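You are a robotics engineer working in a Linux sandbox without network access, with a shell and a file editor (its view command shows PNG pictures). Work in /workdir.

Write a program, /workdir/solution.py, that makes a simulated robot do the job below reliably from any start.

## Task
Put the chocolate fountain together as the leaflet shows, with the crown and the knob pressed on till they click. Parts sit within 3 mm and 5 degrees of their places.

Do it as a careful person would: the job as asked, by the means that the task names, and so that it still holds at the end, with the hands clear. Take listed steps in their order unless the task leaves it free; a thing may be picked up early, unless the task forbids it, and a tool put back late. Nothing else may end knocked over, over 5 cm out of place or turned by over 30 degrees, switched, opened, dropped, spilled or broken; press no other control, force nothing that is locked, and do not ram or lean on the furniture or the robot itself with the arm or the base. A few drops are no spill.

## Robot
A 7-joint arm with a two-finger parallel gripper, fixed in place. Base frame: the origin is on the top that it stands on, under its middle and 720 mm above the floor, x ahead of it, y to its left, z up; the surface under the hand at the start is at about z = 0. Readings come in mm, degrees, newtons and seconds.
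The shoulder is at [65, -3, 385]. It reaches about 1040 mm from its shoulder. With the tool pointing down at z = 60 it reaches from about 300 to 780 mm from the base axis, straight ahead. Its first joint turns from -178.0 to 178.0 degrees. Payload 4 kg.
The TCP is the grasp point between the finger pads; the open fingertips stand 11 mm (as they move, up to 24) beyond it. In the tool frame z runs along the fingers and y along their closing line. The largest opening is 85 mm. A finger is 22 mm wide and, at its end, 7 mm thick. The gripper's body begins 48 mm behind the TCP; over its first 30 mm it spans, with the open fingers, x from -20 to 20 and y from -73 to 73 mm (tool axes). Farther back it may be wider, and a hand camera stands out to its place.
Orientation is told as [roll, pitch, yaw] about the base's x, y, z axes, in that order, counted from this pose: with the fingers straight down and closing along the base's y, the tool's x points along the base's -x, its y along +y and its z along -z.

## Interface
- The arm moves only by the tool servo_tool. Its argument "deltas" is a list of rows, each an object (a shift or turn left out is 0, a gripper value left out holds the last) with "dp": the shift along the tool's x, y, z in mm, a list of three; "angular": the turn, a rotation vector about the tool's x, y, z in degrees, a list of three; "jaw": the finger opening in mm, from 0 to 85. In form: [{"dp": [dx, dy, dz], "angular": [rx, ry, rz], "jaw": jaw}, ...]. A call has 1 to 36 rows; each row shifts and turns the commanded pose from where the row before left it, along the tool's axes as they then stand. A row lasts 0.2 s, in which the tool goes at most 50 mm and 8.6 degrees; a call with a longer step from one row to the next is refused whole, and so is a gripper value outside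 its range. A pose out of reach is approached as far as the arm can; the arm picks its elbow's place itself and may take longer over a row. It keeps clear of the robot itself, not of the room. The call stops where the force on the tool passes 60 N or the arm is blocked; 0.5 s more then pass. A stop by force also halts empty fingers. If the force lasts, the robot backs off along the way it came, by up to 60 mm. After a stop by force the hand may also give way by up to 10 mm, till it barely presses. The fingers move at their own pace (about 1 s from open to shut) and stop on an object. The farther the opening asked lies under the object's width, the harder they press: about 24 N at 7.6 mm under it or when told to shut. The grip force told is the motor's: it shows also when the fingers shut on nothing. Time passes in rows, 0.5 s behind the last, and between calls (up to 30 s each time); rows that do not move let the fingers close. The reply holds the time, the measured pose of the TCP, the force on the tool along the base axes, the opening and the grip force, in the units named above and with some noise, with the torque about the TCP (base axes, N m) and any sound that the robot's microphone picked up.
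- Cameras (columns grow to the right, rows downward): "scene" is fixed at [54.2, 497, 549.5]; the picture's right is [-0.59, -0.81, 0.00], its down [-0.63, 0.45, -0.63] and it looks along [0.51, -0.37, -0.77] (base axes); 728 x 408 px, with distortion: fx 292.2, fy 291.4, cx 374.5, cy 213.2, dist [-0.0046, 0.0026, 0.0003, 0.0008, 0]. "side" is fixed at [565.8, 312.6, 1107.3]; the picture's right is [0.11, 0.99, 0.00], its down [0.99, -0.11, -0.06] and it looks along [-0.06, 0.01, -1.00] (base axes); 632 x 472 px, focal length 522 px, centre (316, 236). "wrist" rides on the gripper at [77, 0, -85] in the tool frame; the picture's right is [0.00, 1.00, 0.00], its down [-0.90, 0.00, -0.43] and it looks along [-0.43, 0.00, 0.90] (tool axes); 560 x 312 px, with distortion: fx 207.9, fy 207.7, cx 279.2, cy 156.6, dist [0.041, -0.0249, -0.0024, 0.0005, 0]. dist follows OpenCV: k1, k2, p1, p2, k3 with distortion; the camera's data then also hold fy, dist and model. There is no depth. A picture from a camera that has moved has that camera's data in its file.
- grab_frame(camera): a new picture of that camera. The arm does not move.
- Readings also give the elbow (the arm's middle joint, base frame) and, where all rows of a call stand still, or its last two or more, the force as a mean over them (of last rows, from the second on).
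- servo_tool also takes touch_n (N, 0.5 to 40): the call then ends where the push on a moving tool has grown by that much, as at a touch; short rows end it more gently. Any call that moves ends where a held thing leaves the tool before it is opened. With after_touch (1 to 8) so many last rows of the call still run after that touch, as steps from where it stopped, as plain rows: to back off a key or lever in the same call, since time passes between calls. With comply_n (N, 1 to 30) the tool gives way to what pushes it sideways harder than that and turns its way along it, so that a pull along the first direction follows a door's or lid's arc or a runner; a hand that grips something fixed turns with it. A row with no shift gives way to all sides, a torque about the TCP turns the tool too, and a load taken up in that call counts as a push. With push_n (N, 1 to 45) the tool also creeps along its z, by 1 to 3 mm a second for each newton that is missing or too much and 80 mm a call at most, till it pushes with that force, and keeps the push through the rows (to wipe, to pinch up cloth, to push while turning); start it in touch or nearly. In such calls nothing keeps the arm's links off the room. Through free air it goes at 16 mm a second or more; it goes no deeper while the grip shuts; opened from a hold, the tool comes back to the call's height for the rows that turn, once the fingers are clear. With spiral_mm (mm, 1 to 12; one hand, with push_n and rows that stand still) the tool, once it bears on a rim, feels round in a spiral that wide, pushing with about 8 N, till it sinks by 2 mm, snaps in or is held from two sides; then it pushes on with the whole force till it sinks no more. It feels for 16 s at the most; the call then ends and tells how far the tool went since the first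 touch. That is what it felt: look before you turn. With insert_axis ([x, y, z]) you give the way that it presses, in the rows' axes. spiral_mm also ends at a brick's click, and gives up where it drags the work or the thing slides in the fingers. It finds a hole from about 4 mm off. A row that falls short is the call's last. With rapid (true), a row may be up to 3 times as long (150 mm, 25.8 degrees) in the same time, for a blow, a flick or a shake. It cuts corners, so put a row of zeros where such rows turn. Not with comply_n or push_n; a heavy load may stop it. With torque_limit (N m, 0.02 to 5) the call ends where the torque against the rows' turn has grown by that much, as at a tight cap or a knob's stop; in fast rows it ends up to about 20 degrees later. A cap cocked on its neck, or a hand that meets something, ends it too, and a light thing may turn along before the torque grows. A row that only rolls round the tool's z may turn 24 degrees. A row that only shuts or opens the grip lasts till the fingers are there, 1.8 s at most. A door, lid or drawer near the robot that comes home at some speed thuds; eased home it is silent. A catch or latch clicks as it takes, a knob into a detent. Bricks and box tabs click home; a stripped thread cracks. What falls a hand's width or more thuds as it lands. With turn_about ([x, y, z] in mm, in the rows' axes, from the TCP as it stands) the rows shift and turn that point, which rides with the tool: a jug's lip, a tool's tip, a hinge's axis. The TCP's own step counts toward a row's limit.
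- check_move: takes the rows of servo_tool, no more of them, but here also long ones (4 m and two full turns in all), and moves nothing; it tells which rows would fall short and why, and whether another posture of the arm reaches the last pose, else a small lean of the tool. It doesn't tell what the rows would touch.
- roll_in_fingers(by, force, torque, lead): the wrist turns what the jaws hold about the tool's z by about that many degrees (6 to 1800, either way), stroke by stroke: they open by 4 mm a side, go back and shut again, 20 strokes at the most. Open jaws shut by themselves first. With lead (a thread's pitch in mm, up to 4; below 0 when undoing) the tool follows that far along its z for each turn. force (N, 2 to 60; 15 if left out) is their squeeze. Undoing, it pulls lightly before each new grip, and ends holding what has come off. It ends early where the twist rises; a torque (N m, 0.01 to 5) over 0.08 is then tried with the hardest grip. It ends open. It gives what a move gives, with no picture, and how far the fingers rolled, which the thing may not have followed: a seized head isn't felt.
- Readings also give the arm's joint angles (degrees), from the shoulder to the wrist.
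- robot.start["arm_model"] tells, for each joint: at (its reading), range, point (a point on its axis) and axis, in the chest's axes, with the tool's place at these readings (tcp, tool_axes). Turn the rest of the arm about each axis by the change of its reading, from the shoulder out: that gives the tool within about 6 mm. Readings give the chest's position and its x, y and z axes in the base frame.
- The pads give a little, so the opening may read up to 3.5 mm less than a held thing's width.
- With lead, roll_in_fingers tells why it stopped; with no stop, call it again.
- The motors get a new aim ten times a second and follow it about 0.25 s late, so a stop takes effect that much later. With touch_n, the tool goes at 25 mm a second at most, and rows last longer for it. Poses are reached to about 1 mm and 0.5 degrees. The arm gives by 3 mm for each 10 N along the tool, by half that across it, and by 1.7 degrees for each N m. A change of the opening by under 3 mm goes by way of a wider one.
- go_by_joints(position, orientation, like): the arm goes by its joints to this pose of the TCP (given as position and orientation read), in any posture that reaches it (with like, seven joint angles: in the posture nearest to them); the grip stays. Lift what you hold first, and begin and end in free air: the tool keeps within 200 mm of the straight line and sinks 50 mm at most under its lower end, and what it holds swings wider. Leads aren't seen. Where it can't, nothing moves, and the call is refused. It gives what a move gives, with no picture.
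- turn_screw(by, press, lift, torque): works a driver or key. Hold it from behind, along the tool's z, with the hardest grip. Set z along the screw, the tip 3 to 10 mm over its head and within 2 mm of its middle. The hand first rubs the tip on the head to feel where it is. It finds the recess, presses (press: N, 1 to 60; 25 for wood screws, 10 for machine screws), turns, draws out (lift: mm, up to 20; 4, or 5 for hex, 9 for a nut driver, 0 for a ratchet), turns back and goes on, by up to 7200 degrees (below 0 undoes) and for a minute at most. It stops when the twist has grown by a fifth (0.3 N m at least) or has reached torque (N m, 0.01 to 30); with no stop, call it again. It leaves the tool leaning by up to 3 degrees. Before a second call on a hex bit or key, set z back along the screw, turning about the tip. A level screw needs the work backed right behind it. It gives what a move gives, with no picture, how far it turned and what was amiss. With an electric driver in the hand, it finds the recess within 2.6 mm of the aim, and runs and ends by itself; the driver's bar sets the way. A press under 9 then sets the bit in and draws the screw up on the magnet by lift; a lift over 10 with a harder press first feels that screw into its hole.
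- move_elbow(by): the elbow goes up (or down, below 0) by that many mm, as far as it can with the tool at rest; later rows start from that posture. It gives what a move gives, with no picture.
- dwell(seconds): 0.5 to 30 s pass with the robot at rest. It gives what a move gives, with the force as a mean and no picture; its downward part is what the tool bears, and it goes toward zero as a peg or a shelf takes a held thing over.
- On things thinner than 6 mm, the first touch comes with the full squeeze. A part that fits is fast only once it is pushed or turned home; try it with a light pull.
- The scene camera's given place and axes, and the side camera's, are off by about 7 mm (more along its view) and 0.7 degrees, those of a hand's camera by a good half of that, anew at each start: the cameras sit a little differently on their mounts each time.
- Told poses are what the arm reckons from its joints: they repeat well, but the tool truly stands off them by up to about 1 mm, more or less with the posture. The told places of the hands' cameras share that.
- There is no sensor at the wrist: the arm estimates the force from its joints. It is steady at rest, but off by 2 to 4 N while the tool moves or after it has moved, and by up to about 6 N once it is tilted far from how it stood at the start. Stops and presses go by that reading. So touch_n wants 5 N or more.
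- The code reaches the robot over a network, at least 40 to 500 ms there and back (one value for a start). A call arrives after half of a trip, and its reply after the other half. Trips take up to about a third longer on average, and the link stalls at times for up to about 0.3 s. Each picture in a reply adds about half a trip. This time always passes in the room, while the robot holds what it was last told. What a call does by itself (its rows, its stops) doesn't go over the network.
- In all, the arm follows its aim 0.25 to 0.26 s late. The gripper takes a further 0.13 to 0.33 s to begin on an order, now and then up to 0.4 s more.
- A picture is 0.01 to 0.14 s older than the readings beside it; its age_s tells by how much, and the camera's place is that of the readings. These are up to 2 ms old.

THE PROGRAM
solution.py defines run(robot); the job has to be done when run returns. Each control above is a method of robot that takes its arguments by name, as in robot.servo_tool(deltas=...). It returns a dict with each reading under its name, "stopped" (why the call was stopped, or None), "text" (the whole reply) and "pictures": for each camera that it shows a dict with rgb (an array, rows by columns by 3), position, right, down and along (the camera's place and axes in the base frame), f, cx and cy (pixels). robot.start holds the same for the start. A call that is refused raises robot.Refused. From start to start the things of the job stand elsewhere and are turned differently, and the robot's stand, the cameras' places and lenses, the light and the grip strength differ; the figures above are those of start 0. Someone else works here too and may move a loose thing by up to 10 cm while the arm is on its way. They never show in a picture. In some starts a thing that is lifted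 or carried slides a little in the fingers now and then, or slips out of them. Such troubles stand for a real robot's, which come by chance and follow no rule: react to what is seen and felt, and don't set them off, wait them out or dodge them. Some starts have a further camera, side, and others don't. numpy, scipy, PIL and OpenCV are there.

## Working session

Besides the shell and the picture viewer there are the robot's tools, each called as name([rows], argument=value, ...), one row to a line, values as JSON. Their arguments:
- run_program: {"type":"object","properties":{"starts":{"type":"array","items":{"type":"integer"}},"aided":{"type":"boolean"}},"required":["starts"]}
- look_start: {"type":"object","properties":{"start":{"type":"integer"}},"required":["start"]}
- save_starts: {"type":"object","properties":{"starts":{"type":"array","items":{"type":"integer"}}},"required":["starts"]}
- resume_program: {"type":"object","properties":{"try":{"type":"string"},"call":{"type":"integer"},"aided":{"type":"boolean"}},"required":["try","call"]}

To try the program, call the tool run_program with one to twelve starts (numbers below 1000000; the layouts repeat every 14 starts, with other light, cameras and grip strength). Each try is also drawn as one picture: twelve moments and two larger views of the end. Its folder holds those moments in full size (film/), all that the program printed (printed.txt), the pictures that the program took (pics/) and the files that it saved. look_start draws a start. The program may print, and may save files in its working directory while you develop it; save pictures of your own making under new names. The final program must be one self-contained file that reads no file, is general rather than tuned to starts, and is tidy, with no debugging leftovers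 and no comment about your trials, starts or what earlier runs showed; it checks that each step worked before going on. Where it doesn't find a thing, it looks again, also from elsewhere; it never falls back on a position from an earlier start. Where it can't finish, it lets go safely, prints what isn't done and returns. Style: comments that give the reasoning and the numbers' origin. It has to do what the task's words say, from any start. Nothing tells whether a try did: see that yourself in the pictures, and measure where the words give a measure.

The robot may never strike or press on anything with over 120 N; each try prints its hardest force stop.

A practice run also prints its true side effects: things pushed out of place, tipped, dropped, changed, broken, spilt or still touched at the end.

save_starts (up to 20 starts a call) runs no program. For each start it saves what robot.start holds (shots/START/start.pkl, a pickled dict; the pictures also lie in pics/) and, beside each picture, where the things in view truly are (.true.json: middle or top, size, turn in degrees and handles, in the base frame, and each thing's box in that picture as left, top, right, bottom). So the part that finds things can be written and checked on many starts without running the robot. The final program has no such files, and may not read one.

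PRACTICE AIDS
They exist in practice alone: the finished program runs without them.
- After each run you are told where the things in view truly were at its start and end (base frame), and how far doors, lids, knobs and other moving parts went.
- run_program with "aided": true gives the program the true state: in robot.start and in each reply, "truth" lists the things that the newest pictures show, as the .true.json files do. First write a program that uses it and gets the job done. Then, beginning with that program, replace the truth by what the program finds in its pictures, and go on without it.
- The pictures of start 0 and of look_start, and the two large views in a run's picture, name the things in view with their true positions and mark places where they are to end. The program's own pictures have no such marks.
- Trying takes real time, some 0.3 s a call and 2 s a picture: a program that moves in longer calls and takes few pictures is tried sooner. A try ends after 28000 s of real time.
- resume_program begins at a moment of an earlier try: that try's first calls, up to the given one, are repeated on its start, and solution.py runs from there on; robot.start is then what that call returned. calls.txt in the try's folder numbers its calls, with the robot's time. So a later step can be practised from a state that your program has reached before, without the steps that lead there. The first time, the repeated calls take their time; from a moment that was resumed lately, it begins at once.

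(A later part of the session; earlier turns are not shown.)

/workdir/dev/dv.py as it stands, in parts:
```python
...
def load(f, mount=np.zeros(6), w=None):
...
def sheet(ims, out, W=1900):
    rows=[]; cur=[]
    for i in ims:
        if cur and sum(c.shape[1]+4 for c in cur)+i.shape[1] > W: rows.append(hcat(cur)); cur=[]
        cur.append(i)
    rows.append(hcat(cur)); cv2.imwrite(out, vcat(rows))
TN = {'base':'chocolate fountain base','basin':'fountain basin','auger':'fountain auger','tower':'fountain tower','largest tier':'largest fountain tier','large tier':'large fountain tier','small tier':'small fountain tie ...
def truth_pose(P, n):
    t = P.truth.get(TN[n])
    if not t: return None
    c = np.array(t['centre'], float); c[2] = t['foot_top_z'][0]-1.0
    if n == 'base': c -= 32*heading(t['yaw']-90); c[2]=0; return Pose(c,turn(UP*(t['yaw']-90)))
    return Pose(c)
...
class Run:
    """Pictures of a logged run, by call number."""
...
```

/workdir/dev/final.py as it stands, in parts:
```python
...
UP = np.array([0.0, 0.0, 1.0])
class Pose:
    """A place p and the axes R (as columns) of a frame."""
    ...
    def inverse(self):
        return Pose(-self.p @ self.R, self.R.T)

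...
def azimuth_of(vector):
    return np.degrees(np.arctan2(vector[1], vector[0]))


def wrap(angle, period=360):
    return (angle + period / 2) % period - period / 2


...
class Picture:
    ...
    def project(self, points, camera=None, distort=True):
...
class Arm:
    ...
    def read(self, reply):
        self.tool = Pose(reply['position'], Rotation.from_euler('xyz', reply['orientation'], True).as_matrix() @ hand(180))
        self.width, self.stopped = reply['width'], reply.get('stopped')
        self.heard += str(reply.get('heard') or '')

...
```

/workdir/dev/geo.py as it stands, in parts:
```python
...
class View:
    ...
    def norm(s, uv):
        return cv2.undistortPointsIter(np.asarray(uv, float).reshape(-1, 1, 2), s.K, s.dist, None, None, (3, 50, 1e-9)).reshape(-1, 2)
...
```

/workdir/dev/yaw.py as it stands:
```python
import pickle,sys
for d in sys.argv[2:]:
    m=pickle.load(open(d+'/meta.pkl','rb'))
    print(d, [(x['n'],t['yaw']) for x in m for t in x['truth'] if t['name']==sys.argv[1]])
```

run_program(starts=[1,2,4,5,6,7,9,10,12,13,14,15], aided=true)

```text
start 1: the program ran to its end; ended at 370 s after 244 calls; force stops 0; side effects: none; picture: runs/012_start1/film.png
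truly, at the start (base frame, mm): chocolate fountain base middle [410.0, 362.0, 43.0], turned 60.0 degrees; fountain basin middle [369.0, 46.0, 27.0], turned 93.0 degrees; fountain auger middle [515.0, 31.0, 92.0], turned 93.0 degrees; fountain tower middle [519.0, -40.0, 92.0], turned 93.0 degrees; largest fountain tier middle [345.0, 601.0, 22.0], turned 87.0 degrees; large fountain tier middle [496.0, 722.0, 22.0], turned 87.0 degrees; small fountain tier middle [489.0, 584.0, 22.0], turned 87.0 degrees; smallest fountain tier middle [347.0, 741.0, 22.0], turned 87.0 degrees; fountain crown middle [512.0, 96.0, 21.0], turned 93.0 degrees; control knob middle [509.0, 163.0, 19.0], turned 93.0 degrees; blue drying board middle [414.0, 48.0, 12.0], turned 93.0 degrees
truly, at the end (base frame, mm): chocolate fountain base middle [410.0, 362.0, 43.0], turned 60.0 degrees; fountain basin middle [383.0, 378.0, 78.0], turned 60.0 degrees; fountain auger middle [383.0, 378.0, 155.0], turned 61.0 degrees; fountain tower middle [383.0, 378.0, 147.0], turned 143.0 degrees; largest fountain tier middle [382.0, 378.0, 113.0], turned -21.0 degrees; large fountain tier middle [382.0, 379.0, 141.0], turned 58.0 degrees; small fountain tier middle [382.0, 378.0, 169.0], turned 87.0 degrees; smallest fountain tier middle [383.0, 378.0, 197.0], turned 57.0 degrees; fountain crown middle [383.0, 378.0, 233.0], turned 113.0 degrees; control knob middle [479.0, 322.0, 40.0], turned 60.0 degrees; blue drying board middle [414.0, 48.0, 12.0], turned 93.0 degrees; leaflet middle [137.0, 477.0, 133.0], turned 94.0 degrees; teal drying board middle [418.0, 658.0, 5.0], turned 87.0 degrees
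basin -1.2, auger -1.0, tower -0.4, largest -0.4, large t -0.3, small t -0.3, smalles -0.2, crown 0.1, knob 0.3 | calls 244 sim 370 real 582

start 2: the program ran to its end; ended at 213 s after 108 calls; force stops 0; side effects: none; picture: runs/012_start2/film.png
truly, at the start (base frame, mm): chocolate fountain base middle [420.0, 346.0, 43.0], turned 71.0 degrees; fountain basin middle [369.0, 53.0, 27.0], turned 93.0 degrees; fountain auger middle [514.0, 38.0, 92.0], turned 93.0 degrees; fountain tower middle [518.0, -32.0, 92.0], turned 93.0 degrees; largest fountain tier middle [327.0, 602.0, 22.0], turned 84.0 degrees; large fountain tier middle [484.0, 714.0, 22.0], turned 84.0 degrees; small fountain tier middle [470.0, 577.0, 22.0], turned 84.0 degrees; smallest fountain tier middle [336.0, 741.0, 22.0], turned 84.0 degrees; fountain crown middle [511.0, 103.0, 21.0], turned 93.0 degrees; control knob middle [508.0, 170.0, 19.0], turned 93.0 degrees; leaflet middle [108.0, 450.0, 133.0], turned 88.0 degrees; teal drying board middle [403.0, 654.0, 5.0], turned 84.0 degrees
truly, at the end (base frame, mm): chocolate fountain base middle [420.0, 346.0, 43.0], turned 71.0 degrees; fountain basin middle [390.0, 357.0, 78.0], turned 73.0 degrees; fountain auger middle [390.0, 356.0, 155.0], turned 72.0 degrees; fountain tower middle [390.0, 357.0, 147.0], turned 143.0 degrees; largest fountain tier middle [327.0, 602.0, 22.0], turned 84.0 degrees; large fountain tier middle [484.0, 714.0, 22.0], turned 84.0 degrees; small fountain tier middle [470.0, 577.0, 22.0], turned 84.0 degrees; smallest fountain tier middle [336.0, 741.0, 22.0], turned 84.0 degrees; fountain crown middle [511.0, 103.0, 21.0], turned 93.0 degrees; control knob middle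 [508.0, 170.0, 19.0], turned 93.0 degrees; teal drying board middle [403.0, 654.0, 5.0], turned 84.0 degrees; leaflet middle [108.0, 450.0, 133.0], turned 88.0 degrees
un
    self.install(self.fetch(name))
    ~~~~~~~~~~~~^^^^^^^^^^^^^^^^^^
  File "solution.py", line 947, in install
    self.travel(self.carrying_pose(azimuth, step.stations[0]))
    ~~~~~~~~~~~^^^^^^^^^^^^^^^^^^^^^^^^^^^^^^^^^^^^^^^^^^^^^^^
  File "solution.py", line 775, in travel
    self.move(rise, pace=pace)
    ~~~~~~~~~^^^^^^^^^^^^^^^^^
  File "solution.py", line 743, in move
    self.check_hold()
    ~~~~~~~~~~~~~~~^^
  File "solution.py", line 751, in check_hold
    raise Trouble(f'the {name} slipped out of the fingers')
<run_path>.Trouble: the largest tier slipped out of the fingers

basin -0.1, auger -0.7, tower -0.5 | calls 108 sim 213 real 344

start 4: the program ran to its end; ended at 115 s after 57 calls; force stops 0; side effects: cf bowl is still touched; picture: runs/012_start4/film.png
truly, at the start (base frame, mm): chocolate fountain base middle [412.0, 363.0, 43.0], turned 61.0 degrees; fountain basin middle [361.0, 41.0, 27.0], turned 96.0 degrees; fountain auger middle [507.0, 34.0, 92.0], turned 96.0 degrees; fountain tower middle [515.0, -36.0, 92.0], turned 96.0 degrees; largest fountain tier middle [336.0, 582.0, 22.0], turned 88.0 degrees; large fountain tier middle [485.0, 705.0, 22.0], turned 88.0 degrees; small fountain tier middle [481.0, 567.0, 22.0], turned 88.0 degrees; smallest fountain tier middle [336.0, 722.0, 22.0], turned 88.0 degrees; fountain crown middle [501.0, 99.0, 21.0], turned 96.0 degrees; control knob middle [494.0, 166.0, 19.0], turned 96.0 degrees; leaflet middle [107.0, 408.0, 133.0], turned 88.0 degrees; teal drying board middle [408.0,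 640.0, 5.0], turned 88.0 degrees
truly, at the end (base frame, mm): chocolate fountain base middle [412.0, 363.0, 43.0], turned 61.0 degrees; fountain basin middle [624.0, 230.0, 270.0], turned 135.0 degrees; fountain auger middle [507.0, 34.0, 92.0], turned 96.0 degrees; fountain tower middle [515.0, -36.0, 92.0], turned 96.0 degrees; largest fountain tier middle [336.0, 582.0, 22.0], turned 88.0 degrees; large fountain tier middle [485.0, 705.0, 22.0], turned 88.0 degrees; small fountain tier middle [481.0, 567.0, 22.0], turned 88.0 degrees; smallest fountain tier middle [336.0, 722.0, 22.0], turned 88.0 degrees; fountain crown middle [501.0, 99.0, 21.0], turned 96.0 degrees; control knob middle [494.0, 166.0, 19.0], turned 96.0 degrees; blue drying board middle [406.0, 46.0, 12.0], turned 96.0 degrees
look_for base 42
look_for base 48
look_for base 54
Traceback (most recent call last):
  File "solution.py", line 1056, in run
    try: _run(_Rob(robot))
         ~~~~^^^^^^^^^^^^^
  File "solution.py", line 989, in run
    Job(robot).run()
    ~~~~~~~~~~~~~~^^
  File "solution.py", line 984, in run
    self.install(self.fetch(name))
    ~~~~~~~~~~~~^^^^^^^^^^^^^^^^^^
  File "solution.py", line 952, in install
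    raise Trouble('the fountain is not to be seen from above')
<run_path>.Trouble: the fountain is not to be seen from above

 | calls 57 sim 115 real 229

start 5: the program ran to its end; ended at 185 s after 111 calls; force stops 0; side effects: none; picture: runs/012_start5/film.png
truly, at the start (base frame, mm): chocolate fountain base middle [382.0, 399.0, 43.0], turned 70.0 degrees; fountain basin middle [370.0, 55.0, 27.0], turned 90.0 degrees; fountain auger middle [515.0, 33.0, 92.0], turned 90.0 degrees; fountain tower middle [515.0, -38.0, 92.0], turned 90.0 degrees; largest fountain tier middle [320.0, 602.0, 22.0], turned 90.0 degrees; large fountain tier middle [465.0, 730.0, 22.0], turned 90.0 degrees; small fountain tier middle [465.0, 592.0, 22.0], turned 90.0 degrees; smallest fountain tier middle [315.0, 742.0, 22.0], turned 90.0 degrees; fountain crown middle [515.0, 98.0, 21.0], turned 90.0 degrees; control knob middle [515.0, 165.0, 19.0], turned 90.0 degrees; blue drying board middle [415.0, 55.0, 12.0], turned 90.0 degrees
truly, at the end (base frame, mm): chocolate fountain base middle [382.0, 399.0, 43.0], turned 70.0 degrees; fountain basin middle [352.0, 410.0, 78.0], turned 68.0 degrees; fountain auger middle [352.0, 410.0, 155.0], turned 74.0 degrees; fountain tower middle [352.0, 410.0, 147.0], turned 134.0 degrees; largest fountain tier middle [319.0, 602.0, 22.0], turned 90.0 degrees; large fountain tier middle [465.0, 730.0, 22.0], turned 90.0 degrees; small fountain tier middle [465.0, 592.0, 22.0], turned 90.0 degrees; smallest fountain tier middle [315.0, 742.0, 22.0], turned 90.0 degrees; fountain crown middle [515.0, 98.0, 21.0], turned 90.0 degrees; control knob middle [515.0, 165.0, 19.0], turned 90.0 degrees; teal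 drying board middle [390.0, 662.0, 5.0], turned 90.0 degrees; leaflet middle [90.0, 364.0, 133.0], turned 91.0 degrees
un
    self.install(self.fetch(name))
    ~~~~~~~~~~~~^^^^^^^^^^^^^^^^^^
  File "solution.py", line 947, in install
    self.travel(self.carrying_pose(azimuth, step.stations[0]))
    ~~~~~~~~~~~^^^^^^^^^^^^^^^^^^^^^^^^^^^^^^^^^^^^^^^^^^^^^^^
  File "solution.py", line 775, in travel
    self.move(rise, pace=pace)
    ~~~~~~~~~^^^^^^^^^^^^^^^^^
  File "solution.py", line 743, in move
    self.check_hold()
    ~~~~~~~~~~~~~~~^^
  File "solution.py", line 751, in check_hold
    raise Trouble(f'the {name} slipped out of the fingers')
<run_path>.Trouble: the largest tier slipped out of the fingers

basin -0.2, auger 1.2, tower -0.2 | calls 111 sim 185 real 282

start 6: the program ran to its end; ended at 473 s after 250 calls; force stops 0; side effects: none; picture: runs/012_start6/film.png
truly, at the start (base frame, mm): chocolate fountain base middle [408.0, 402.0, 43.0], turned 76.0 degrees; fountain basin middle [366.0, 53.0, 27.0], turned 92.0 degrees; fountain auger middle [512.0, 36.0, 92.0], turned 92.0 degrees; fountain tower middle [514.0, -35.0, 92.0], turned 92.0 degrees; largest fountain tier middle [331.0, 617.0, 22.0], turned 87.0 degrees; large fountain tier middle [482.0, 738.0, 22.0], turned 87.0 degrees; small fountain tier middle [476.0, 601.0, 22.0], turned 87.0 degrees; smallest fountain tier middle [333.0, 757.0, 22.0], turned 87.0 degrees; fountain crown middle [510.0, 101.0, 21.0], turned 92.0 degrees; control knob middle [508.0, 168.0, 19.0], turned 92.0 degrees; blue drying board middle [411.0, 55.0, 12.0], turned 92.0 degrees
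truly, at the end (base frame, mm): chocolate fountain base middle [408.0, 402.0, 43.0], turned 76.0 degrees; fountain basin middle [377.0, 410.0, 78.0], turned 70.0 degrees; fountain auger middle [377.0, 410.0, 155.0], turned 77.0 degrees; fountain tower middle [378.0, 411.0, 147.0], turned 141.0 degrees; largest fountain tier middle [377.0, 410.0, 113.0], turned -14.0 degrees; large fountain tier middle [377.0, 410.0, 141.0], turned 75.0 degrees; small fountain tier middle [378.0, 411.0, 169.0], turned 125.0 degrees; smallest fountain tier middle [378.0, 411.0, 197.0], turned 28.0 degrees; fountain crown middle [378.0, 411.0, 233.0], turned 100.0 degrees; control knob middle [485.0, 382.0, 40.0], turned 76.0 degrees; teal drying board middle [404.0, 674.0, 5.0], turned 87.0 degrees; leaflet middle [106.0, 443.0, 133.0], turned 96.0 degrees; blue drying board middle [411.0, 55.0, 12.0], turned 92.0 degrees
basin 0.1, auger -0.2, tower -0.3, largest 0.7, large t 0.2, small t 28.2, small t 0.3, smalles 0.9, crown 0.1, knob 1.7 | calls 250 sim 473 real 686

start 7: the program ran to its end; ended at 487 s after 248 calls; force stops 0; side effects: none; picture: runs/012_start7/film.png
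truly, at the start (base frame, mm): chocolate fountain base middle [402.0, 346.0, 43.0], turned 120.0 degrees; fountain basin middle [360.0, 55.0, 27.0], turned 93.0 degrees; fountain auger middle [506.0, 40.0, 92.0], turned 93.0 degrees; fountain tower middle [509.0, -31.0, 92.0], turned 93.0 degrees; largest fountain tier middle [345.0, 575.0, 22.0], turned 91.0 degrees; large fountain tier middle [487.0, 705.0, 22.0], turned 91.0 degrees; small fountain tier middle [490.0, 567.0, 22.0], turned 91.0 degrees; smallest fountain tier middle [337.0, 715.0, 22.0], turned 91.0 degrees; fountain crown middle [503.0, 105.0, 21.0], turned 93.0 degrees; control knob middle [500.0, 172.0, 19.0], turned 93.0 degrees; leaflet middle [135.0, 481.0, 133.0], turned 87.0 degrees
truly, at the end (base frame, mm): chocolate fountain base middle [402.0, 346.0, 43.0], turned 120.0 degrees; fountain basin middle [374.0, 330.0, 78.0], turned 112.0 degrees; fountain auger middle [374.0, 330.0, 155.0], turned 117.0 degrees; fountain tower middle [374.0, 330.0, 147.0], turned 142.0 degrees; largest fountain tier middle [375.0, 330.0, 113.0], turned 49.0 degrees; large fountain tier middle [374.0, 330.0, 141.0], turned 110.0 degrees; small fountain tier middle [374.0, 330.0, 169.0], turned 131.0 degrees; smallest fountain tier middle [374.0, 330.0, 197.0], turned 70.0 degrees; fountain crown middle [374.0, 330.0, 233.0], turned 72.0 degrees; control knob middle [471.0, 386.0, 40.0], turned 120.0 degrees; teal drying board middle [414.0, 636.0, 5.0], turned 91.0 degrees; leaflet middle [135.0, 481.0, 133.0], turned 87.0 degrees; blue drying board middle [405.0, 58.0, 12.0], turned 93.0 degrees
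basin -0.4, auger -0.5, tower -0.2, largest 0.6, large t 0.4, small t 0.5, smalles 0.3, crown 0.5, knob 0.8 | calls 248 sim 487 real 676

start 9: the program ran to its end; ended at 412 s after 240 calls; force stops 0; side effects: none; picture: runs/012_start9/film.png
truly, at the start (base frame, mm): chocolate fountain base middle [383.0, 338.0, 43.0], turned 107.0 degrees; fountain basin middle [359.0, 54.0, 27.0], turned 93.0 degrees; fountain auger middle [505.0, 39.0, 92.0], turned 93.0 degrees; fountain tower middle [508.0, -32.0, 92.0], turned 93.0 degrees; largest fountain tier middle [341.0, 590.0, 22.0], turned 86.0 degrees; large fountain tier middle [495.0, 707.0, 22.0], turned 86.0 degrees; small fountain tier middle [484.0, 570.0, 22.0], turned 86.0 degrees; smallest fountain tier middle [346.0, 730.0, 22.0], turned 86.0 degrees; fountain crown middle [501.0, 104.0, 21.0], turned 93.0 degrees; control knob middle [498.0, 171.0, 19.0], turned 93.0 degrees; blue drying board middle [404.0, 56.0, 12.0], turned 93.0 degrees
truly, at the end (base frame, mm): chocolate fountain base middle [383.0, 338.0, 43.0], turned 107.0 degrees; fountain basin middle [352.0, 329.0, 78.0], turned 103.0 degrees; fountain auger middle [353.0, 329.0, 155.0], turned 104.0 degrees; fountain tower middle [352.0, 329.0, 147.0], turned 146.0 degrees; largest fountain tier middle [352.0, 329.0, 113.0], turned 66.0 degrees; large fountain tier middle [352.0, 328.0, 141.0], turned 115.0 degrees; small fountain tier middle [351.0, 329.0, 169.0], turned 57.0 degrees; smallest fountain tier middle [352.0, 329.0, 197.0], turned 74.0 degrees; fountain crown middle [352.0, 329.0, 233.0], turned 132.0 degrees; control knob middle [460.0, 362.0, 40.0], turned 116.0 degrees; leaflet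 middle [115.0, 388.0, 133.0], turned 86.0 degrees; teal drying board middle [415.0, 645.0, 5.0], turned 86.0 degrees; blue drying board middle [404.0, 56.0, 12.0], turned 93.0 degrees
basin 0.1, auger -0.4, tower -0.0, largest 0.4, large t 0.8, small t 0.5, smalles -0.1, crown 0.2, knob 0.5 | calls 240 sim 412 real 630

start 10: the program ran to its end; ended at 142 s after 65 calls; force stops 0; side effects: cf bowl is still touched; picture: runs/012_start10/film.png
truly, at the start (base frame, mm): chocolate fountain base middle [442.0, 350.0, 43.0], turned 104.0 degrees; fountain basin middle [370.0, 54.0, 27.0], turned 91.0 degrees; fountain auger middle [515.0, 35.0, 92.0], turned 91.0 degrees; fountain tower middle [517.0, -36.0, 92.0], turned 91.0 degrees; largest fountain tier middle [343.0, 611.0, 22.0], turned 90.0 degrees; large fountain tier middle [489.0, 738.0, 22.0], turned 90.0 degrees; small fountain tier middle [488.0, 600.0, 22.0], turned 90.0 degrees; smallest fountain tier middle [339.0, 751.0, 22.0], turned 90.0 degrees; fountain crown middle [514.0, 100.0, 21.0], turned 91.0 degrees; control knob middle [513.0, 167.0, 19.0], turned 91.0 degrees; blue drying board middle [415.0, 55.0, 12.0], turned 91.0 degrees
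truly, at the end (base frame, mm): chocolate fountain base middle [442.0, 350.0, 43.0], turned 104.0 degrees; fountain basin middle [636.0, 169.0, 268.0], turned 140.0 degrees; fountain auger middle [515.0, 35.0, 92.0], turned 91.0 degrees; fountain tower middle [517.0, -36.0, 92.0], turned 91.0 degrees; largest fountain tier middle [343.0, 611.0, 22.0], turned 90.0 degrees; large fountain tier middle [489.0, 738.0, 22.0], turned 90.0 degrees; small fountain tier middle [488.0, 600.0, 22.0], turned 90.0 degrees; smallest fountain tier middle [339.0, 751.0, 22.0], turned 90.0 degrees; fountain crown middle [514.0, 100.0, 21.0], turned 91.0 degrees; control knob middle [513.0, 167.0, 19.0], turned 91.0 degrees; blue drying board middle [415.0, 55.0, 12.0], turned 91.0 degrees
look_for basin 33
look_for base 50
look_for base 56
look_for base 62
Traceback (most recent call last):
  File "solution.py", line 1056, in run
    try: _run(_Rob(robot))
         ~~~~^^^^^^^^^^^^^
  File "solution.py", line 989, in run
    Job(robot).run()
    ~~~~~~~~~~~~~~^^
  File "solution.py", line 984, in run
    self.install(self.fetch(name))
    ~~~~~~~~~~~~^^^^^^^^^^^^^^^^^^
  File "solution.py", line 952, in install
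    raise Trouble('the fountain is not to be seen from above')
<run_path>.Trouble: the fountain is not to be seen from above

 | calls 65 sim 141 real 259

start 12: the program ran to its end; ended at 118 s after 57 calls; force stops 0; side effects: cf bowl is still touched; picture: runs/012_start12/film.png
truly, at the start (base frame, mm): chocolate fountain base middle [438.0, 380.0, 43.0], turned 59.0 degrees; fountain basin middle [359.0, 48.0, 27.0], turned 92.0 degrees; fountain auger middle [505.0, 31.0, 92.0], turned 92.0 degrees; fountain tower middle [507.0, -40.0, 92.0], turned 92.0 degrees; largest fountain tier middle [344.0, 597.0, 22.0], turned 87.0 degrees; large fountain tier middle [494.0, 718.0, 22.0], turned 87.0 degrees; small fountain tier middle [488.0, 580.0, 22.0], turned 87.0 degrees; smallest fountain tier middle [345.0, 737.0, 22.0], turned 87.0 degrees; fountain crown middle [502.0, 95.0, 21.0], turned 92.0 degrees; control knob middle [500.0, 162.0, 19.0], turned 92.0 degrees; blue drying board middle [404.0, 49.0, 12.0], turned 92.0 degrees
truly, at the end (base frame, mm): chocolate fountain base middle [438.0, 380.0, 43.0], turned 59.0 degrees; fountain basin middle [648.0, 243.0, 270.0], turned 131.0 degrees; fountain auger middle [505.0, 31.0, 92.0], turned 92.0 degrees; fountain tower middle [507.0, -40.0, 92.0], turned 92.0 degrees; largest fountain tier middle [344.0, 597.0, 22.0], turned 87.0 degrees; large fountain tier middle [494.0, 718.0, 22.0], turned 87.0 degrees; small fountain tier middle [488.0, 580.0, 22.0], turned 87.0 degrees; smallest fountain tier middle [345.0, 737.0, 22.0], turned 87.0 degrees; fountain crown middle [502.0, 95.0, 21.0], turned 92.0 degrees; control knob middle [500.0, 162.0, 19.0], turned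 92.0 degrees; blue drying board middle [404.0, 49.0, 12.0], turned 92.0 degrees
look_for base 42
look_for base 48
look_for base 54
Traceback (most recent call last):
  File "solution.py", line 1056, in run
    try: _run(_Rob(robot))
         ~~~~^^^^^^^^^^^^^
  File "solution.py", line 989, in run
    Job(robot).run()
    ~~~~~~~~~~~~~~^^
  File "solution.py", line 984, in run
    self.install(self.fetch(name))
    ~~~~~~~~~~~~^^^^^^^^^^^^^^^^^^
  File "solution.py", line 952, in install
    raise Trouble('the fountain is not to be seen from above')
<run_path>.Trouble: the fountain is not to be seen from above

 | calls 57 sim 118 real 215

start 13: the program ran to its end; ended at 344 s after 185 calls; force stops 0; side effects: none; picture: runs/012_start13/film.png
truly, at the start (base frame, mm): chocolate fountain base middle [384.0, 335.0, 43.0], turned 87.0 degrees; fountain basin middle [361.0, 36.0, 27.0], turned 97.0 degrees; fountain auger middle [507.0, 33.0, 92.0], turned 97.0 degrees; fountain tower middle [516.0, -38.0, 92.0], turned 97.0 degrees; largest fountain tier middle [330.0, 600.0, 22.0], turned 94.0 degrees; large fountain tier middle [467.0, 736.0, 22.0], turned 94.0 degrees; small fountain tier middle [476.0, 599.0, 22.0], turned 94.0 degrees; smallest fountain tier middle [316.0, 739.0, 22.0], turned 94.0 degrees; fountain crown middle [499.0, 97.0, 21.0], turned 97.0 degrees; control knob middle [490.0, 163.0, 19.0], turned 97.0 degrees; blue drying board middle [405.0, 42.0, 12.0], turned 97.0 degrees
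truly, at the end (base frame, mm): chocolate fountain base middle [384.0, 335.0, 43.0], turned 87.0 degrees; fountain basin middle [353.0, 337.0, 78.0], turned 84.0 degrees; fountain auger middle [353.0, 337.0, 155.0], turned 87.0 degrees; fountain tower middle [352.0, 337.0, 147.0], turned 149.0 degrees; largest fountain tier middle [352.0, 336.0, 113.0], turned 54.0 degrees; large fountain tier middle [352.0, 336.0, 141.0], turned 124.0 degrees; small fountain tier middle [353.0, 337.0, 169.0], turned 125.0 degrees; smallest fountain tier middle [350.0, 471.0, 13.0], turned 88.0 degrees; fountain crown middle [499.0, 97.0, 21.0], turned 97.0 degrees; control knob middle [490.0, 163.0, 19.0], turned 97.0 degrees; leaflet middle [128.0, 437.0, 133.0], turned 92.0 degrees; teal drying board middle [396.0, 664.0, 5.0], turned 94.0 degrees; blue drying board middle [405.0, 42.0, 12.0], turned 97.0 degrees
(self.fetch(name))
    ~~~~~~~~~~~~^^^^^^^^^^^^^^^^^^
  File "solution.py", line 947, in install
    self.travel(self.carrying_pose(azimuth, step.stations[0]))
    ~~~~~~~~~~~^^^^^^^^^^^^^^^^^^^^^^^^^^^^^^^^^^^^^^^^^^^^^^^
  File "solution.py", line 777, in travel
    self.move(pose, pace=pace, jaw=jaw)
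    ~~~~~~~~~^^^^^^^^^^^^^^^^^^^^^^^^^^
  File "solution.py", line 743, in move
    self.check_hold()
    ~~~~~~~~~~~~~~~^^
  File "solution.py", line 751, in check_hold
    raise Trouble(f'the {name} slipped out of the fingers')
<run_path>.Trouble: the smallest tier slipped out of the fingers

basin -0.3, auger 0.1, tower 0.0, largest 1.1, large t 1.1, small t 1.4 | calls 185 sim 344 real 504

start 14: the program ran to its end; ended at 117 s after 50 calls; force stops 0; side effects: none; picture: runs/012_start14/film.png
truly, at the start (base frame, mm): chocolate fountain base middle [380.0, 332.0, 43.0], turned 81.0 degrees; fountain basin middle [370.0, 55.0, 27.0], turned 90.0 degrees; fountain auger middle [515.0, 33.0, 92.0], turned 90.0 degrees; fountain tower middle [515.0, -38.0, 92.0], turned 90.0 degrees; largest fountain tier middle [345.0, 573.0, 22.0], turned 97.0 degrees; large fountain tier middle [474.0, 718.0, 22.0], turned 97.0 degrees; small fountain tier middle [491.0, 581.0, 22.0], turned 97.0 degrees; smallest fountain tier middle [324.0, 712.0, 22.0], turned 97.0 degrees; fountain crown middle [515.0, 98.0, 21.0], turned 90.0 degrees; control knob middle [515.0, 165.0, 19.0], turned 90.0 degrees; leaflet middle [106.0, 423.0, 133.0], turned 88.0 degrees; blue drying board middle [415.0, 55.0, 12.0], turned 90.0 degrees
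truly, at the end (base frame, mm): chocolate fountain base middle [380.0, 332.0, 43.0], turned 81.0 degrees; fountain basin middle [536.0, 310.0, 35.0], turned 115.0 degrees; fountain auger middle [515.0, 33.0, 92.0], turned 90.0 degrees; fountain tower middle [515.0, -38.0, 92.0], turned 90.0 degrees; largest fountain tier middle [345.0, 573.0, 22.0], turned 97.0 degrees; large fountain tier middle [474.0, 718.0, 22.0], turned 97.0 degrees; small fountain tier middle [491.0, 581.0, 22.0], turned 97.0 degrees; smallest fountain tier middle [324.0, 712.0, 22.0], turned 97.0 degrees; fountain crown middle [515.0, 98.0, 21.0], turned 90.0 degrees; control knob middle [515.0, 165.0, 19.0], turned 90.0 degrees; blue drying board middle [415.0, 55.0, 12.0], turned 90.0 degrees; leaflet middle [106.0, 423.0, 133.0], turned 88.0 degrees; teal drying board middle [408.0, 641.0, 5.0], turned 97.0 degrees
look_for base 42
look_for base 48
.view(near * [1, 1, 0], side))
                    ~~~~~~~~~^^^^^^^^^^^^^^^^^^^^^^^^
  File "solution.py", line 682, in view
    self.travel(pose, jaw=None if self.held else 85)
    ~~~~~~~~~~~^^^^^^^^^^^^^^^^^^^^^^^^^^^^^^^^^^^^^
  File "solution.py", line 777, in travel
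    self.move(pose, pace=pace, jaw=jaw)
    ~~~~~~~~~^^^^^^^^^^^^^^^^^^^^^^^^^^
  File "solution.py", line 743, in move
    self.check_hold()
    ~~~~~~~~~~~~~~~^^
  File "solution.py", line 751, in check_hold
    raise Trouble(f'the {name} slipped out of the fingers')
<run_path>.Trouble: the basin slipped out of the fingers

 | calls 50 sim 117 real 230

start 15: the program ran to its end; ended at 452 s after 250 calls; force stops 0; side effects: none; picture: runs/012_start15/film.png
truly, at the start (base frame, mm): chocolate fountain base middle [410.0, 362.0, 43.0], turned 60.0 degrees; fountain basin middle [369.0, 46.0, 27.0], turned 93.0 degrees; fountain auger middle [515.0, 31.0, 92.0], turned 93.0 degrees; fountain tower middle [519.0, -40.0, 92.0], turned 93.0 degrees; largest fountain tier middle [345.0, 601.0, 22.0], turned 87.0 degrees; large fountain tier middle [496.0, 722.0, 22.0], turned 87.0 degrees; small fountain tier middle [489.0, 584.0, 22.0], turned 87.0 degrees; smallest fountain tier middle [347.0, 741.0, 22.0], turned 87.0 degrees; fountain crown middle [512.0, 96.0, 21.0], turned 93.0 degrees; control knob middle [509.0, 163.0, 19.0], turned 93.0 degrees; blue drying board middle [414.0, 48.0, 12.0], turned 93.0 degrees
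truly, at the end (base frame, mm): chocolate fountain base middle [410.0, 362.0, 43.0], turned 60.0 degrees; fountain basin middle [383.0, 377.0, 78.0], turned 63.0 degrees; fountain auger middle [383.0, 378.0, 155.0], turned 61.0 degrees; fountain tower middle [383.0, 377.0, 147.0], turned 143.0 degrees; largest fountain tier middle [384.0, 377.0, 113.0], turned -22.0 degrees; large fountain tier middle [383.0, 377.0, 141.0], turned 57.0 degrees; small fountain tier middle [384.0, 377.0, 169.0], turned 88.0 degrees; smallest fountain tier middle [383.0, 377.0, 197.0], turned 57.0 degrees; fountain crown middle [383.0, 377.0, 233.0], turned 113.0 degrees; control knob middle [480.0, 322.0, 40.0], turned 60.0 degrees; blue drying board middle [414.0, 48.0, 12.0], turned 93.0 degrees; leaflet middle [137.0, 477.0, 133.0], turned 94.0 degrees; teal drying board middle [418.0, 658.0, 5.0], turned 87.0 degrees
basin -0.9, auger 0.0, tower 0.6, largest -0.2, large t -0.7, small t -0.5, smalles -0.1, crown 0.6, knob -0.6 | calls 250 sim 452 real 637
```

```bash
cd /workdir; for s in 2 5 13 14; do echo == $s; grep -v '^ *File\|^    [a-z~]' runs/012_start$s/log.txt | grep -B9 Traceback | cut -c1-260; done; for s in 4 10 12; do echo == $s; awk '/TAKEN basin/,/LOOK_FOR/' runs/012_start$s/log.txt | grep -E 'fit base' | cut -c1-200; done
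```

```text
== 2
      fit largest tier [105] q0.75 n226 sh0.78 [326.3 601.4 9.3] tilt[-0.2 0.2] d[0.2 -0.0 0.3] TRUE[327.0 602.0] z[9.0, 34.0] yaw-6.0 tilt0
      fit largest tier [102, 105] q0.75 n488 sh0.88 [326.2 601.4 9.0] tilt[0.0 0.0] d[-0.0 0.0 1.0] TRUE[327.0 602.0] z[9.0, 34.0] yaw-6.0 tilt0
      fit largest tier [102, 105] q0.36 n492 sh0.90 [326.4 601.0 -0.1] tilt[0.0 0.0] d[0.2 -0.5 0.6] TRUE[327.0 602.0] z[9.0, 34.0] yaw-6.0 tilt0
      fit largest tier [102, 105] q0.75 n488 sh0.88 [326.2 601.4 9.2] tilt[-0.0 0.1] d[-0.0 0.0 0.3] TRUE[327.0 602.0] z[9.0, 34.0] yaw-6.0 tilt0
  #106 grip 0 w54.1 g31.4 moved[-0.4 -0.3 0.0] F[-0 -1 1]
  #107 t210 step[0.0 0.0 25.0] {'pace': 8} p[332.2 594.6 72.0] err[-0.2 0.1 0.0] [-0.1 -0.1 0.0] F[-0 -1 -3] w54.1  
TAKEN largest tier az 130 [-20.3 0.0 33.4] tilt[40.6 -0.3]
      STOPPED stopped in row 9: the held thing left the tool; the commanded pose is now the measured one
  #108 t213 step[0.0 0.0 219.0] {'pace': 32} p[331.4 596.2 251.8] err[-0.8 1.6 -39.2] [0.7 -0.5 -0.2] F[-0 1 3] w0.0 stopped in row 9: the held thing left the tool; the commande [31 56 -31 71 -25 52 97]
Traceback (most recent call last):
== 5
      fit largest tier [108] q0.79 n231 sh0.79 [319.3 602.0 8.6] tilt[-0.1 0.1] d[-0.1 0.3 0.2] TRUE[320.0 602.0] z[9.0, 34.0] yaw0.0 tilt0
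      fit largest tier [105, 108] q0.79 n498 sh0.88 [319.3 601.8 8.6] tilt[0.0 0.0] d[0.1 -0.2 0.6] TRUE[320.0 602.0] z[9.0, 34.0] yaw0.0 tilt0
      fit largest tier [105, 108] q0.36 n506 sh0.90 [317.3 603.9 0.0] tilt[0.0 0.0] d[-2.0 1.9 0.7] TRUE[320.0 602.0] z[9.0, 34.0] yaw0.0 tilt0
      fit largest tier [105, 108] q0.79 n499 sh0.88 [319.3 601.8 8.7] tilt[-0.1 0.1] d[0.1 -0.2 0.2] TRUE[320.0 602.0] z[9.0, 34.0] yaw0.0 tilt0
  #109 grip 0 w55.6 g42.5 moved[0.3 0.0 -0.4] F[0 -1 -0]
  #110 t183 step[0.0 0.0 25.0] {'pace': 8} p[327.2 597.5 72.5] err[0.1 0.5 1.0] [0.0 -0.0 0.1] F[0 -2 -1] w55.6  
TAKEN largest tier az 150 [-20.3 0.0 33.3] tilt[40.4 -0.1]
      STOPPED stopped in row 8: the held thing left the tool; the commanded pose is now the measured one
  #111 t185 step[0.0 0.0 218.4] {'pace': 32} p[326.2 599.6 222.2] err[-1.0 2.1 -68.7] [0.6 -0.0 -0.1] F[0 -0 3] w0.0 stopped in row 8: the held thing left the tool; the commande [36 68 -32 49 -16 74 104]
Traceback (most recent call last):
== 13
      fit smallest tier [177, 180] q0.71 n515 sh1.00 [315.7 740.1 9.7] tilt[-0.7 0.2] d[0.1 -0.1 0.6] TRUE[316.0 739.0] z[9.0, 34.0] yaw4.0 tilt0
  #181 t334 step[0.5 -0.4 1.2] {'pace': 3, 'touch': 10} p[321.3 730.1 49.1] err[0.3 -0.8 0.4] [0.1 -0.1 -0.0] F[-1 2 -1] w58.3  
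  #182 grip 0 w40.9 g37.1 moved[-0.1 0.0 -0.1] F[-2 2 -1]
  #183 t338 step[0.0 0.0 25.0] {'pace': 8} p[321.1 729.9 74.2] err[-0.1 -0.2 0.2] [0.0 0.0 0.0] F[-1 3 -4] w40.9  
TAKEN smallest tier az 120 [-20.1 0.0 36.4] tilt[40.5 0.1]
  #184 t341 step[0.0 0.0 218.7] {'pace': 32} p[321.7 730.6 292.9] err[0.6 0.7 -0.0] [-0.1 -0.1 0.1] F[-1 1 -1] w40.9  [50 59 -16 50 -32 55 79]
      HEARD thud
      STOPPED stopped in row 14: the held thing left the tool; the commanded pose is now the measured one
  #185 t344 step[28.5 -404.0 0.5] {'pace': 32, 'jaw': None} p[346.6 368.2 294.4] err[-3.6 41.6 1.0] [-0.1 0.1 3.8] F[-2 3 -1] w0.0 stopped in row 14: the held thing left the tool; the command [-10 30 -54 128 -77 10 125]
Traceback (most recent call last):
== 14
      fit basin [48] q0.42 n126 sh0.61 [349.2 334.4 104.0] tilt[0.1 1.1] d[-0.3 -1.3 -0.1] TRUE[349.0 335.0] z[104.0, 142.0] yaw76.0 tilt1
      fit basin [48] q0.49 n127 sh0.61 [348.5 335.0 104.1] tilt[-0.4 0.2] d[-0.9 -0.7 -0.0] TRUE[349.0 335.0] z[104.0, 142.0] yaw76.0 tilt1
   HELD [1.1 -0.2 31.9] change [-0.7 -0.9 0.0] [-0.4 0.0 0.0]
      fit base [48] q0.00 n0 sh0.00 [348.9 335.1 -0.7] tilt[0.0 0.0] d[0.0 0.0 0.0] yaw98.1 TRUE[348.4 337.0] z[0.0, 85.0] yaw-9.0 tilt0
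LOOK_FOR base
  #49 t115 step[0.0 0.0 148.9] {'pace': 32} p[348.7 333.8 285.8] err[0.0 -0.4 0.9] [0.0 0.0 0.0] F[1 1 -4] w25.5  [55 25 8 98 -3 58 44]
      HEARD thud
      STOPPED stopped in row 5: the held thing left the tool; the commanded pose is now the measured one
  #50 t117 step[239.1 -150.2 -0.9] {'pace': 32, 'jaw': None} p[416.0 291.5 286.1] err[-171.8 107.9 1.2] [-0.1 0.0 29.3] F[1 1 0] w0.0 stopped in row 5: the held thing left the tool; the commande [46 27 10 94 -5 59 44]
Traceback (most recent call last):
== 4
      fit base [42] q0.00 n0 sh0.00 [384.2 379.9 -0.6] tilt[0.0 0.0] d[0.0 0.0 0.0] yaw-29.7 TRUE[384.0 378.5] z[0.0, 85.0] yaw-29.0 tilt0
== 10
      fit base [50] q0.94 n8 sh0.04 [411.1 341.5 -0.4] tilt[0.0 0.0] d[0.1 -0.3 -0.0] yaw14.5 TRUE[411.0 342.3] z[0.0, 85.0] yaw14.0 tilt0
== 12
      fit base [42] q0.98 n8 sh0.04 [411.4 395.6 -0.2] tilt[0.0 0.0] d[-0.1 -0.1 -0.0] yaw-30.7 TRUE[410.6 396.5] z[0.0, 85.0] yaw-31.0 tilt0
```

```bash
cd /workdir; awk '/FETCH knob/,/xxx/' runs/012_start9/log.txt | grep -vE 'fit knob.*(-0\.[678]\]|\[[0-9]+, )' | cut -c1-200 | tail -28; python3 dev/yaw.py 'control knob' runs/012_start9 | tail -c 200; grep -h 'HELD' runs/012_start*/log.txt | awk '{print}' | python3 -c "
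import sys,re
for l in sys.stdin:
    v=[float(x) for x in re.findall(r'-?[\d.]+',l)]
    if max(map(abs,v[3:6]))>1.8 or max(map(abs,v[6:]))>1.5: print(l.strip())"
```

```text
  #225 t387 step[0.0 0.0 25.0] {'pace': 8} p[503.1 170.8 61.7] err[0.2 0.1 -0.4] [0.0 -0.1 -0.0] F[-2 -1 -3] w25.8  
TAKEN knob az 0 [1.4 0.0 29.4] tilt[-12.1 0.1]
  #226 t390 step[0.0 0.0 220.4] {'pace': 32} p[501.8 170.3 283.2] err[-1.3 -0.5 1.1] [0.0 0.0 0.0] F[-1 1 -2] w25.5  [16 37 -4 79 -2 76 -19]
  #227 t392 step[-37.9 195.1 -1.1] {'pace': 32, 'jaw': None} p[464.2 365.7 281.1] err[0.3 0.3 -1.0] [0.2 0.3 -0.2] F[0 -1 -0] w25.5  [36 47 -8 61 -0 84 -27]
  #228 t394 step[-0.3 -0.3 -132.3] {'pace': 25, 'touch': None} p[465.2 364.9 148.8] err[1.3 -0.5 0.0] [-0.1 -0.0 0.2] F[-0 -0 0] w25.5  [36 55 -7 69 1 67 -26]
  #229 LOOK
      fit knob [229] q0.69 n44 sh0.60 [461.3 363.9 120.3] tilt[0.2 0.1] d[0.7 0.4 0.6] TRUE[461.0 363.0] z[121.0, 140.0] yaw25.0 tilt0
      fit knob [229] q0.75 n45 sh0.60 [463.2 364.6 121.6] tilt[-3.2 -0.9] d[2.7 1.0 1.9] TRUE[461.0 363.0] z[121.0, 140.0] yaw25.0 tilt0
   HELD [3.8 -0.3 27.0] change [2.4 -0.3 -2.4] [0.1 3.4 -0.0]
      fit base [229] q0.72 n100 sh0.52 [352.8 329.3 -0.3] tilt[0.0 0.0] d[0.3 -1.0 -0.0] yaw17.2 TRUE[352.4 328.6] z[0.0, 85.0] yaw17.0 tilt0
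  #230 t399 step[-1.9 -1.8 -70.1] {'pace': 25, 'touch': 8} p[463.3 363.8 78.6] err[-0.0 0.7 -0.1] [-0.1 0.0 -0.1] F[-2 1 -1] w25.5  
  #231 LOOK
      fit knob [231] q0.71 n46 sh0.61 [459.1 363.0 51.1] tilt[0.5 0.2] d[-0.6 -0.1 -0.5] TRUE[458.0 362.0] z[50.0, 71.0] yaw25.0 tilt3
      fit knob [231] q0.73 n45 sh0.62 [458.4 362.8 50.6] tilt[1.3 0.4] d[-1.4 -0.3 -0.9] TRUE[458.0 362.0] z[50.0, 71.0] yaw25.0 tilt3
   HELD [3.3 -0.4 27.6] change [-0.5 -0.1 0.6] [0.0 -0.5 -0.0]
      fit base [231] q0.82 n72 sh0.39 [352.7 328.2 -0.4] tilt[0.0 0.0] d[-0.1 -1.1 -0.1] yaw17.5 TRUE[352.4 328.6] z[0.0, 85.0] yaw17.0 tilt0
  #232 t400 step[0.2 -1.3 -6.5] {'pace': 4, 'touch': 7} p[463.2 362.0 72.5] err[-0.3 -0.5 0.4] [-0.0 0.1 -0.0] F[-2 2 -1] w25.5  
  #233 t401 step[0.3 0.5 -1.9] {'touch': 7} p[464.3 362.5 70.1] err[0.8 -0.0 -0.5] [-0.0 0.1 -0.0] F[-1 -1 -1] w25.5  
  #234 t402 step[-0.8 0.0 -1.0] {'touch': 7} p[462.8 363.1 69.3] err[-0.7 0.6 0.2] [0.0 0.0 -0.0] F[-0 -0 -0] w25.5  
      HEARD snap
  #235 t405 step[0.7 -0.6 -18.2] {'pace': 3, 'touch': 12} p[465.0 363.2 57.6] err[1.5 0.7 6.5] [0.2 -0.2 -0.2] F[-2 -2 10] w25.5  
   GAP 0.5 az 14.976968651306663 off [0.0 0.0 0.0] lateral [1.6 0.7]
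  #236 t406 step[0.0 0.0 2.5] {} p[465.0 363.2 57.6] err[0.0 0.0 -2.5] [0.0 0.0 0.0] F[-2 -1 6] w25.5  
  #237 grip 43.9 w43.7 g0.1 moved[0.0 0.0 -0.1] F[-2 0 -1]
  #238 t410 step[0.0 0.0 60.0] {'pace': 15} p[463.7 362.4 114.0] err[-1.3 -0.8 -3.5] [0.0 0.0 0.0] F[-1 -0 -2] w43.7  
  #239 LOOK
      fit knob [239] q0.77 n55 sh1.00 [460.9 362.5 30.3] tilt[-0.3 0.2] d[1.4 0.7 0.7] TRUE[460.0 362.0] z[30.0, 49.0] yaw26.0 tilt0
  #240 t412 step[0.0 0.0 164.0] {} p[463.1 361.8 277.6] err[-0.6 -0.6 -0.4] [0.0 0.0 0.0] F[-2 0 -3] w43.7  [35 48 -8 58 -1 87 -26]
, (185, 93.0), (187, 93.0), (193, 93.0), (196, 93.0), (198, 93.0), (201, 93.0), (207, 93.0), (209, 93.0), (215, 93.0), (218, 93.0), (220, 93.0), (223, 93.0), (229, 115.0), (231, 115.0), (239, 116.0)]
HELD [2.9 -0.4 27.4] change [2.1 -0.4 -1.7] [0.2 3.4 -0.1]
HELD [1.8 0.2 30.2] change [2.5 0.2 0.3] [-0.0 -0.1 -0.0]
HELD [-28.3 -0.4 37.8] change [-6.4 -0.4 2.8] [-0.0 -2.1 0.0]
HELD [1.8 0.7 31.8] change [2.1 0.7 2.6] [0.2 0.3 -0.0]
HELD [2.9 0.1 26.2] change [1.7 0.1 -2.4] [-0.1 1.1 0.0]
HELD [2.7 0.1 26.4] change [1.3 0.1 -2.1] [0.1 4.6 -0.0]
HELD [2.5 -0.0 26.7] change [-0.2 -0.2 0.3] [0.1 -3.0 -0.0]
HELD [3.8 -0.3 27.0] change [2.4 -0.3 -2.4] [0.1 3.4 -0.0]
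```

```bash
cd /workdir; cat > dev/slides.py <<'E'
exec(open('/workdir/dev/dv.py').read())
H={'basin':36,'auger':166,'tower':165,'crown':24,'knob':19}
for d in sys.argv[1:]:
    meta=pickle.load(open(d+'/meta.pkl','rb')); out=[]; ref={}
    for m in meta:
        T={t['name']:t for t in m['truth']}; tool=Pose(*m['tool'])
        for n in TN:
            t=T.get(TN[n])
            if not t or n=='base' or n in m['built']: continue
            c=tool.inverse()(t['centre']); yaw=t['yaw']-azimuth_of(-tool.R[:,1])
            if m['held']!=n:
                if np.linalg.norm(c)<110: ref[n]=(c,yaw,m['w'])
            elif n in ref:
                dc=(c-ref[n][0])@tool.R.T; dy=wrap(yaw-ref[n][1])
                if abs(dc[2])>1.6 or np.hypot(*dc[:2])>2.8 or abs(dy)>4 or t['tilt']>2:
                    out.append(f"{n}#{m['n']} d{np.round(dc,1)} yaw{dy:.0f} tilt{t['tilt']} w{m['w']}")
    print(d, *out, sep='\n    ')
E
python3 dev/slides.py runs/011_start* runs/012_start*; grep -h ' grip 0 ' runs/01[12]_start*/log.txt | awk '{print $4}' | tr -d w | sort -n | tr '\n' ' '
```

```text
runs/011_start0
    basin#64 d[ 0.7  1.  -1.7] yaw-5 tilt1 w25.6
    large tier#158 d[ 0.3 -0.2 -1.7] yaw-0 tilt1 w50.4
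runs/011_start11
    knob#242 d[-0.3 -0.1 -1.4] yaw1 tilt4 w26.0
    knob#244 d[-0.6 -0.3 -2.2] yaw1 tilt4 w26.0
runs/011_start3
    largest tier#112 d[ 0.1  1.2 -1.7] yaw-0 tilt0 w54.5
    small tier#170 d[ 1.1  0.6 -1.7] yaw1 tilt0 w44.9
runs/011_start8
    knob#262 d[-0.2  0.7  0.1] yaw-0 tilt4 w25.8
runs/012_start1
    large tier#136 d[-1.2  0.8 -1.7] yaw-0 tilt0 w50.8
    small tier#162 d[ 1.3 -0.7 -1.8] yaw-0 tilt0 w45.5
    knob#235 d[ 0.5  0.3 -0.8] yaw-1 tilt4 w26.0
runs/012_start10
    basin#50 d[ 0.1 -0.9 -4.4] yaw3 tilt0 w26.5
    basin#53 d[ 0.3 -0.8 -4.7] yaw4 tilt0 w26.5
    basin#56 d[ 0.2 -0.6 -5.1] yaw4 tilt0 w26.5
    basin#59 d[-0.2 -0.3 -4.5] yaw3 tilt0 w26.5
    basin#62 d[ 0.4 -0.4 -4.4] yaw3 tilt0 w26.5
    basin#65 d[-0.3 -0.5 -5.9] yaw4 tilt0 w26.5
runs/012_start12
runs/012_start13
    basin#42 d[ 0.8 -0.7 -2.6] yaw-3 tilt1 w26.1
    small tier#162 d[-1.8 -2.4 -9.7] yaw1 tilt2 w44.1
    small tier#164 d[ -1.8  -2.3 -10. ] yaw1 tilt0 w44.1
runs/012_start14
    basin#42 d[-0.3 -1.  -4.3] yaw-5 tilt0 w25.5
    basin#45 d[ 0.5 -0.9 -5.3] yaw-4 tilt0 w25.5
    basin#48 d[ 1.1 -0.3 -4.2] yaw-4 tilt1 w25.5
runs/012_start15
runs/012_start2
runs/012_start4
runs/012_start5
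    auger#64 d[-1.4 -0.2 -3.6] yaw4 tilt1 w9.5
    auger#66 d[-1.2 -0.4 -3.7] yaw5 tilt0 w9.5
    tower#90 d[ 0.1 -0.2 -1.7] yaw-5 tilt0 w33.7
    tower#92 d[-0.1 -0.2 -2. ] yaw-5 tilt0 w33.7
runs/012_start6
    small tier#161 d[ 1.5 -0.3 -2.9] yaw-0 tilt0 w44.4
    small tier#163 d[ 1.2 -0.4 -3.1] yaw-0 tilt0 w44.4
    small tier#169 d[ 0.4 -0.4 -3.4] yaw-0 tilt2 w44.4
    smallest tier#191 d[-0.1  1.4 -1.8] yaw1 tilt0 w40.2
    knob#239 d[-0.7 -0.2  0.2] yaw0 tilt3 w25.9
    knob#241 d[-0.3 -0.1  0.2] yaw0 tilt4 w25.9
runs/012_start7
    smallest tier#191 d[-0.7 -1.8 -2.2] yaw-1 tilt0 w40.0
    knob#239 d[-0.5 -0.4 -0.5] yaw-1 tilt4 w26.0
runs/012_start9
    smallest tier#185 d[-1.2  1.3 -1.9] yaw-1 tilt1 w40.7
    smallest tier#187 d[-0.9  1.6 -1.9] yaw-1 tilt1 w40.7
    knob#229 d[ 0.4 -1.  -1. ] yaw7 tilt0 w25.5
    knob#231 d[ 0.3 -0.6 -0.1] yaw7 tilt3 w25.5
9.4 9.5 9.5 9.5 9.6 9.6 9.7 9.9 9.9 9.9 10.0 10.0 25.5 25.8 25.8 25.8 25.8 25.8 25.9 25.9 25.9 25.9 25.9 25.9 25.9 26.0 26.0 26.0 26.0 26.0 26.0 26.0 26.0 26.4 26.4 26.4 26.5 33.6 33.6 33.8 33.9 33.9 34.0 34.0 34.0 34.0 34.0 34.1 34.1 39.1 40.0 40.1 40.2 40.3 40.5 40.7 40.7 40.8 40.9 44.4 44.4 44.5 44.9 45.2 45.5 45.5 45.6 45.6 45.6 50.4 50.4 50.5 50.7 50.8 50.8 50.8 50.8 50.8 50.9 52.7 52.9 53.2 53.2 53.6 53.6 53.7 54.0 54.1 54.1 54.4 54.5 55.2 55.2 55.2 55.5 55.6 55.6 55.6 55.7 55.7 
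```

```bash
cd /workdir; cat > dev/a2.py <<'E'
exec(open('/workdir/dev/dv.py').read())
ims=[]
for d in ('011_start0','012_start9','012_start7'):
    r=Run(d)
    ns=[m['n'] for m in r.meta][-5:]
    for n in ns:
        P=r[n]; t=truth_pose(P,'knob')
        if t is None: continue
        uv=P.project(t(UP*8)).astype(int); h=42 
        im=P.raw[max(uv[1]-h,0):uv[1]+h, max(uv[0]-h,0):uv[0]+h,::-1]
        im=cv2.resize(im,None,fx=4,fy=4,interpolation=cv2.INTER_CUBIC)[::-1,::-1].copy()
        im=np.clip(im*(250/np.percentile(im,99.5)),0,255).astype(np.uint8)
        ims.append(im)
sheet(ims,'/workdir/v/a.png',W=1750)
E
python3 dev/a2.py
```

```text
(no output)
```

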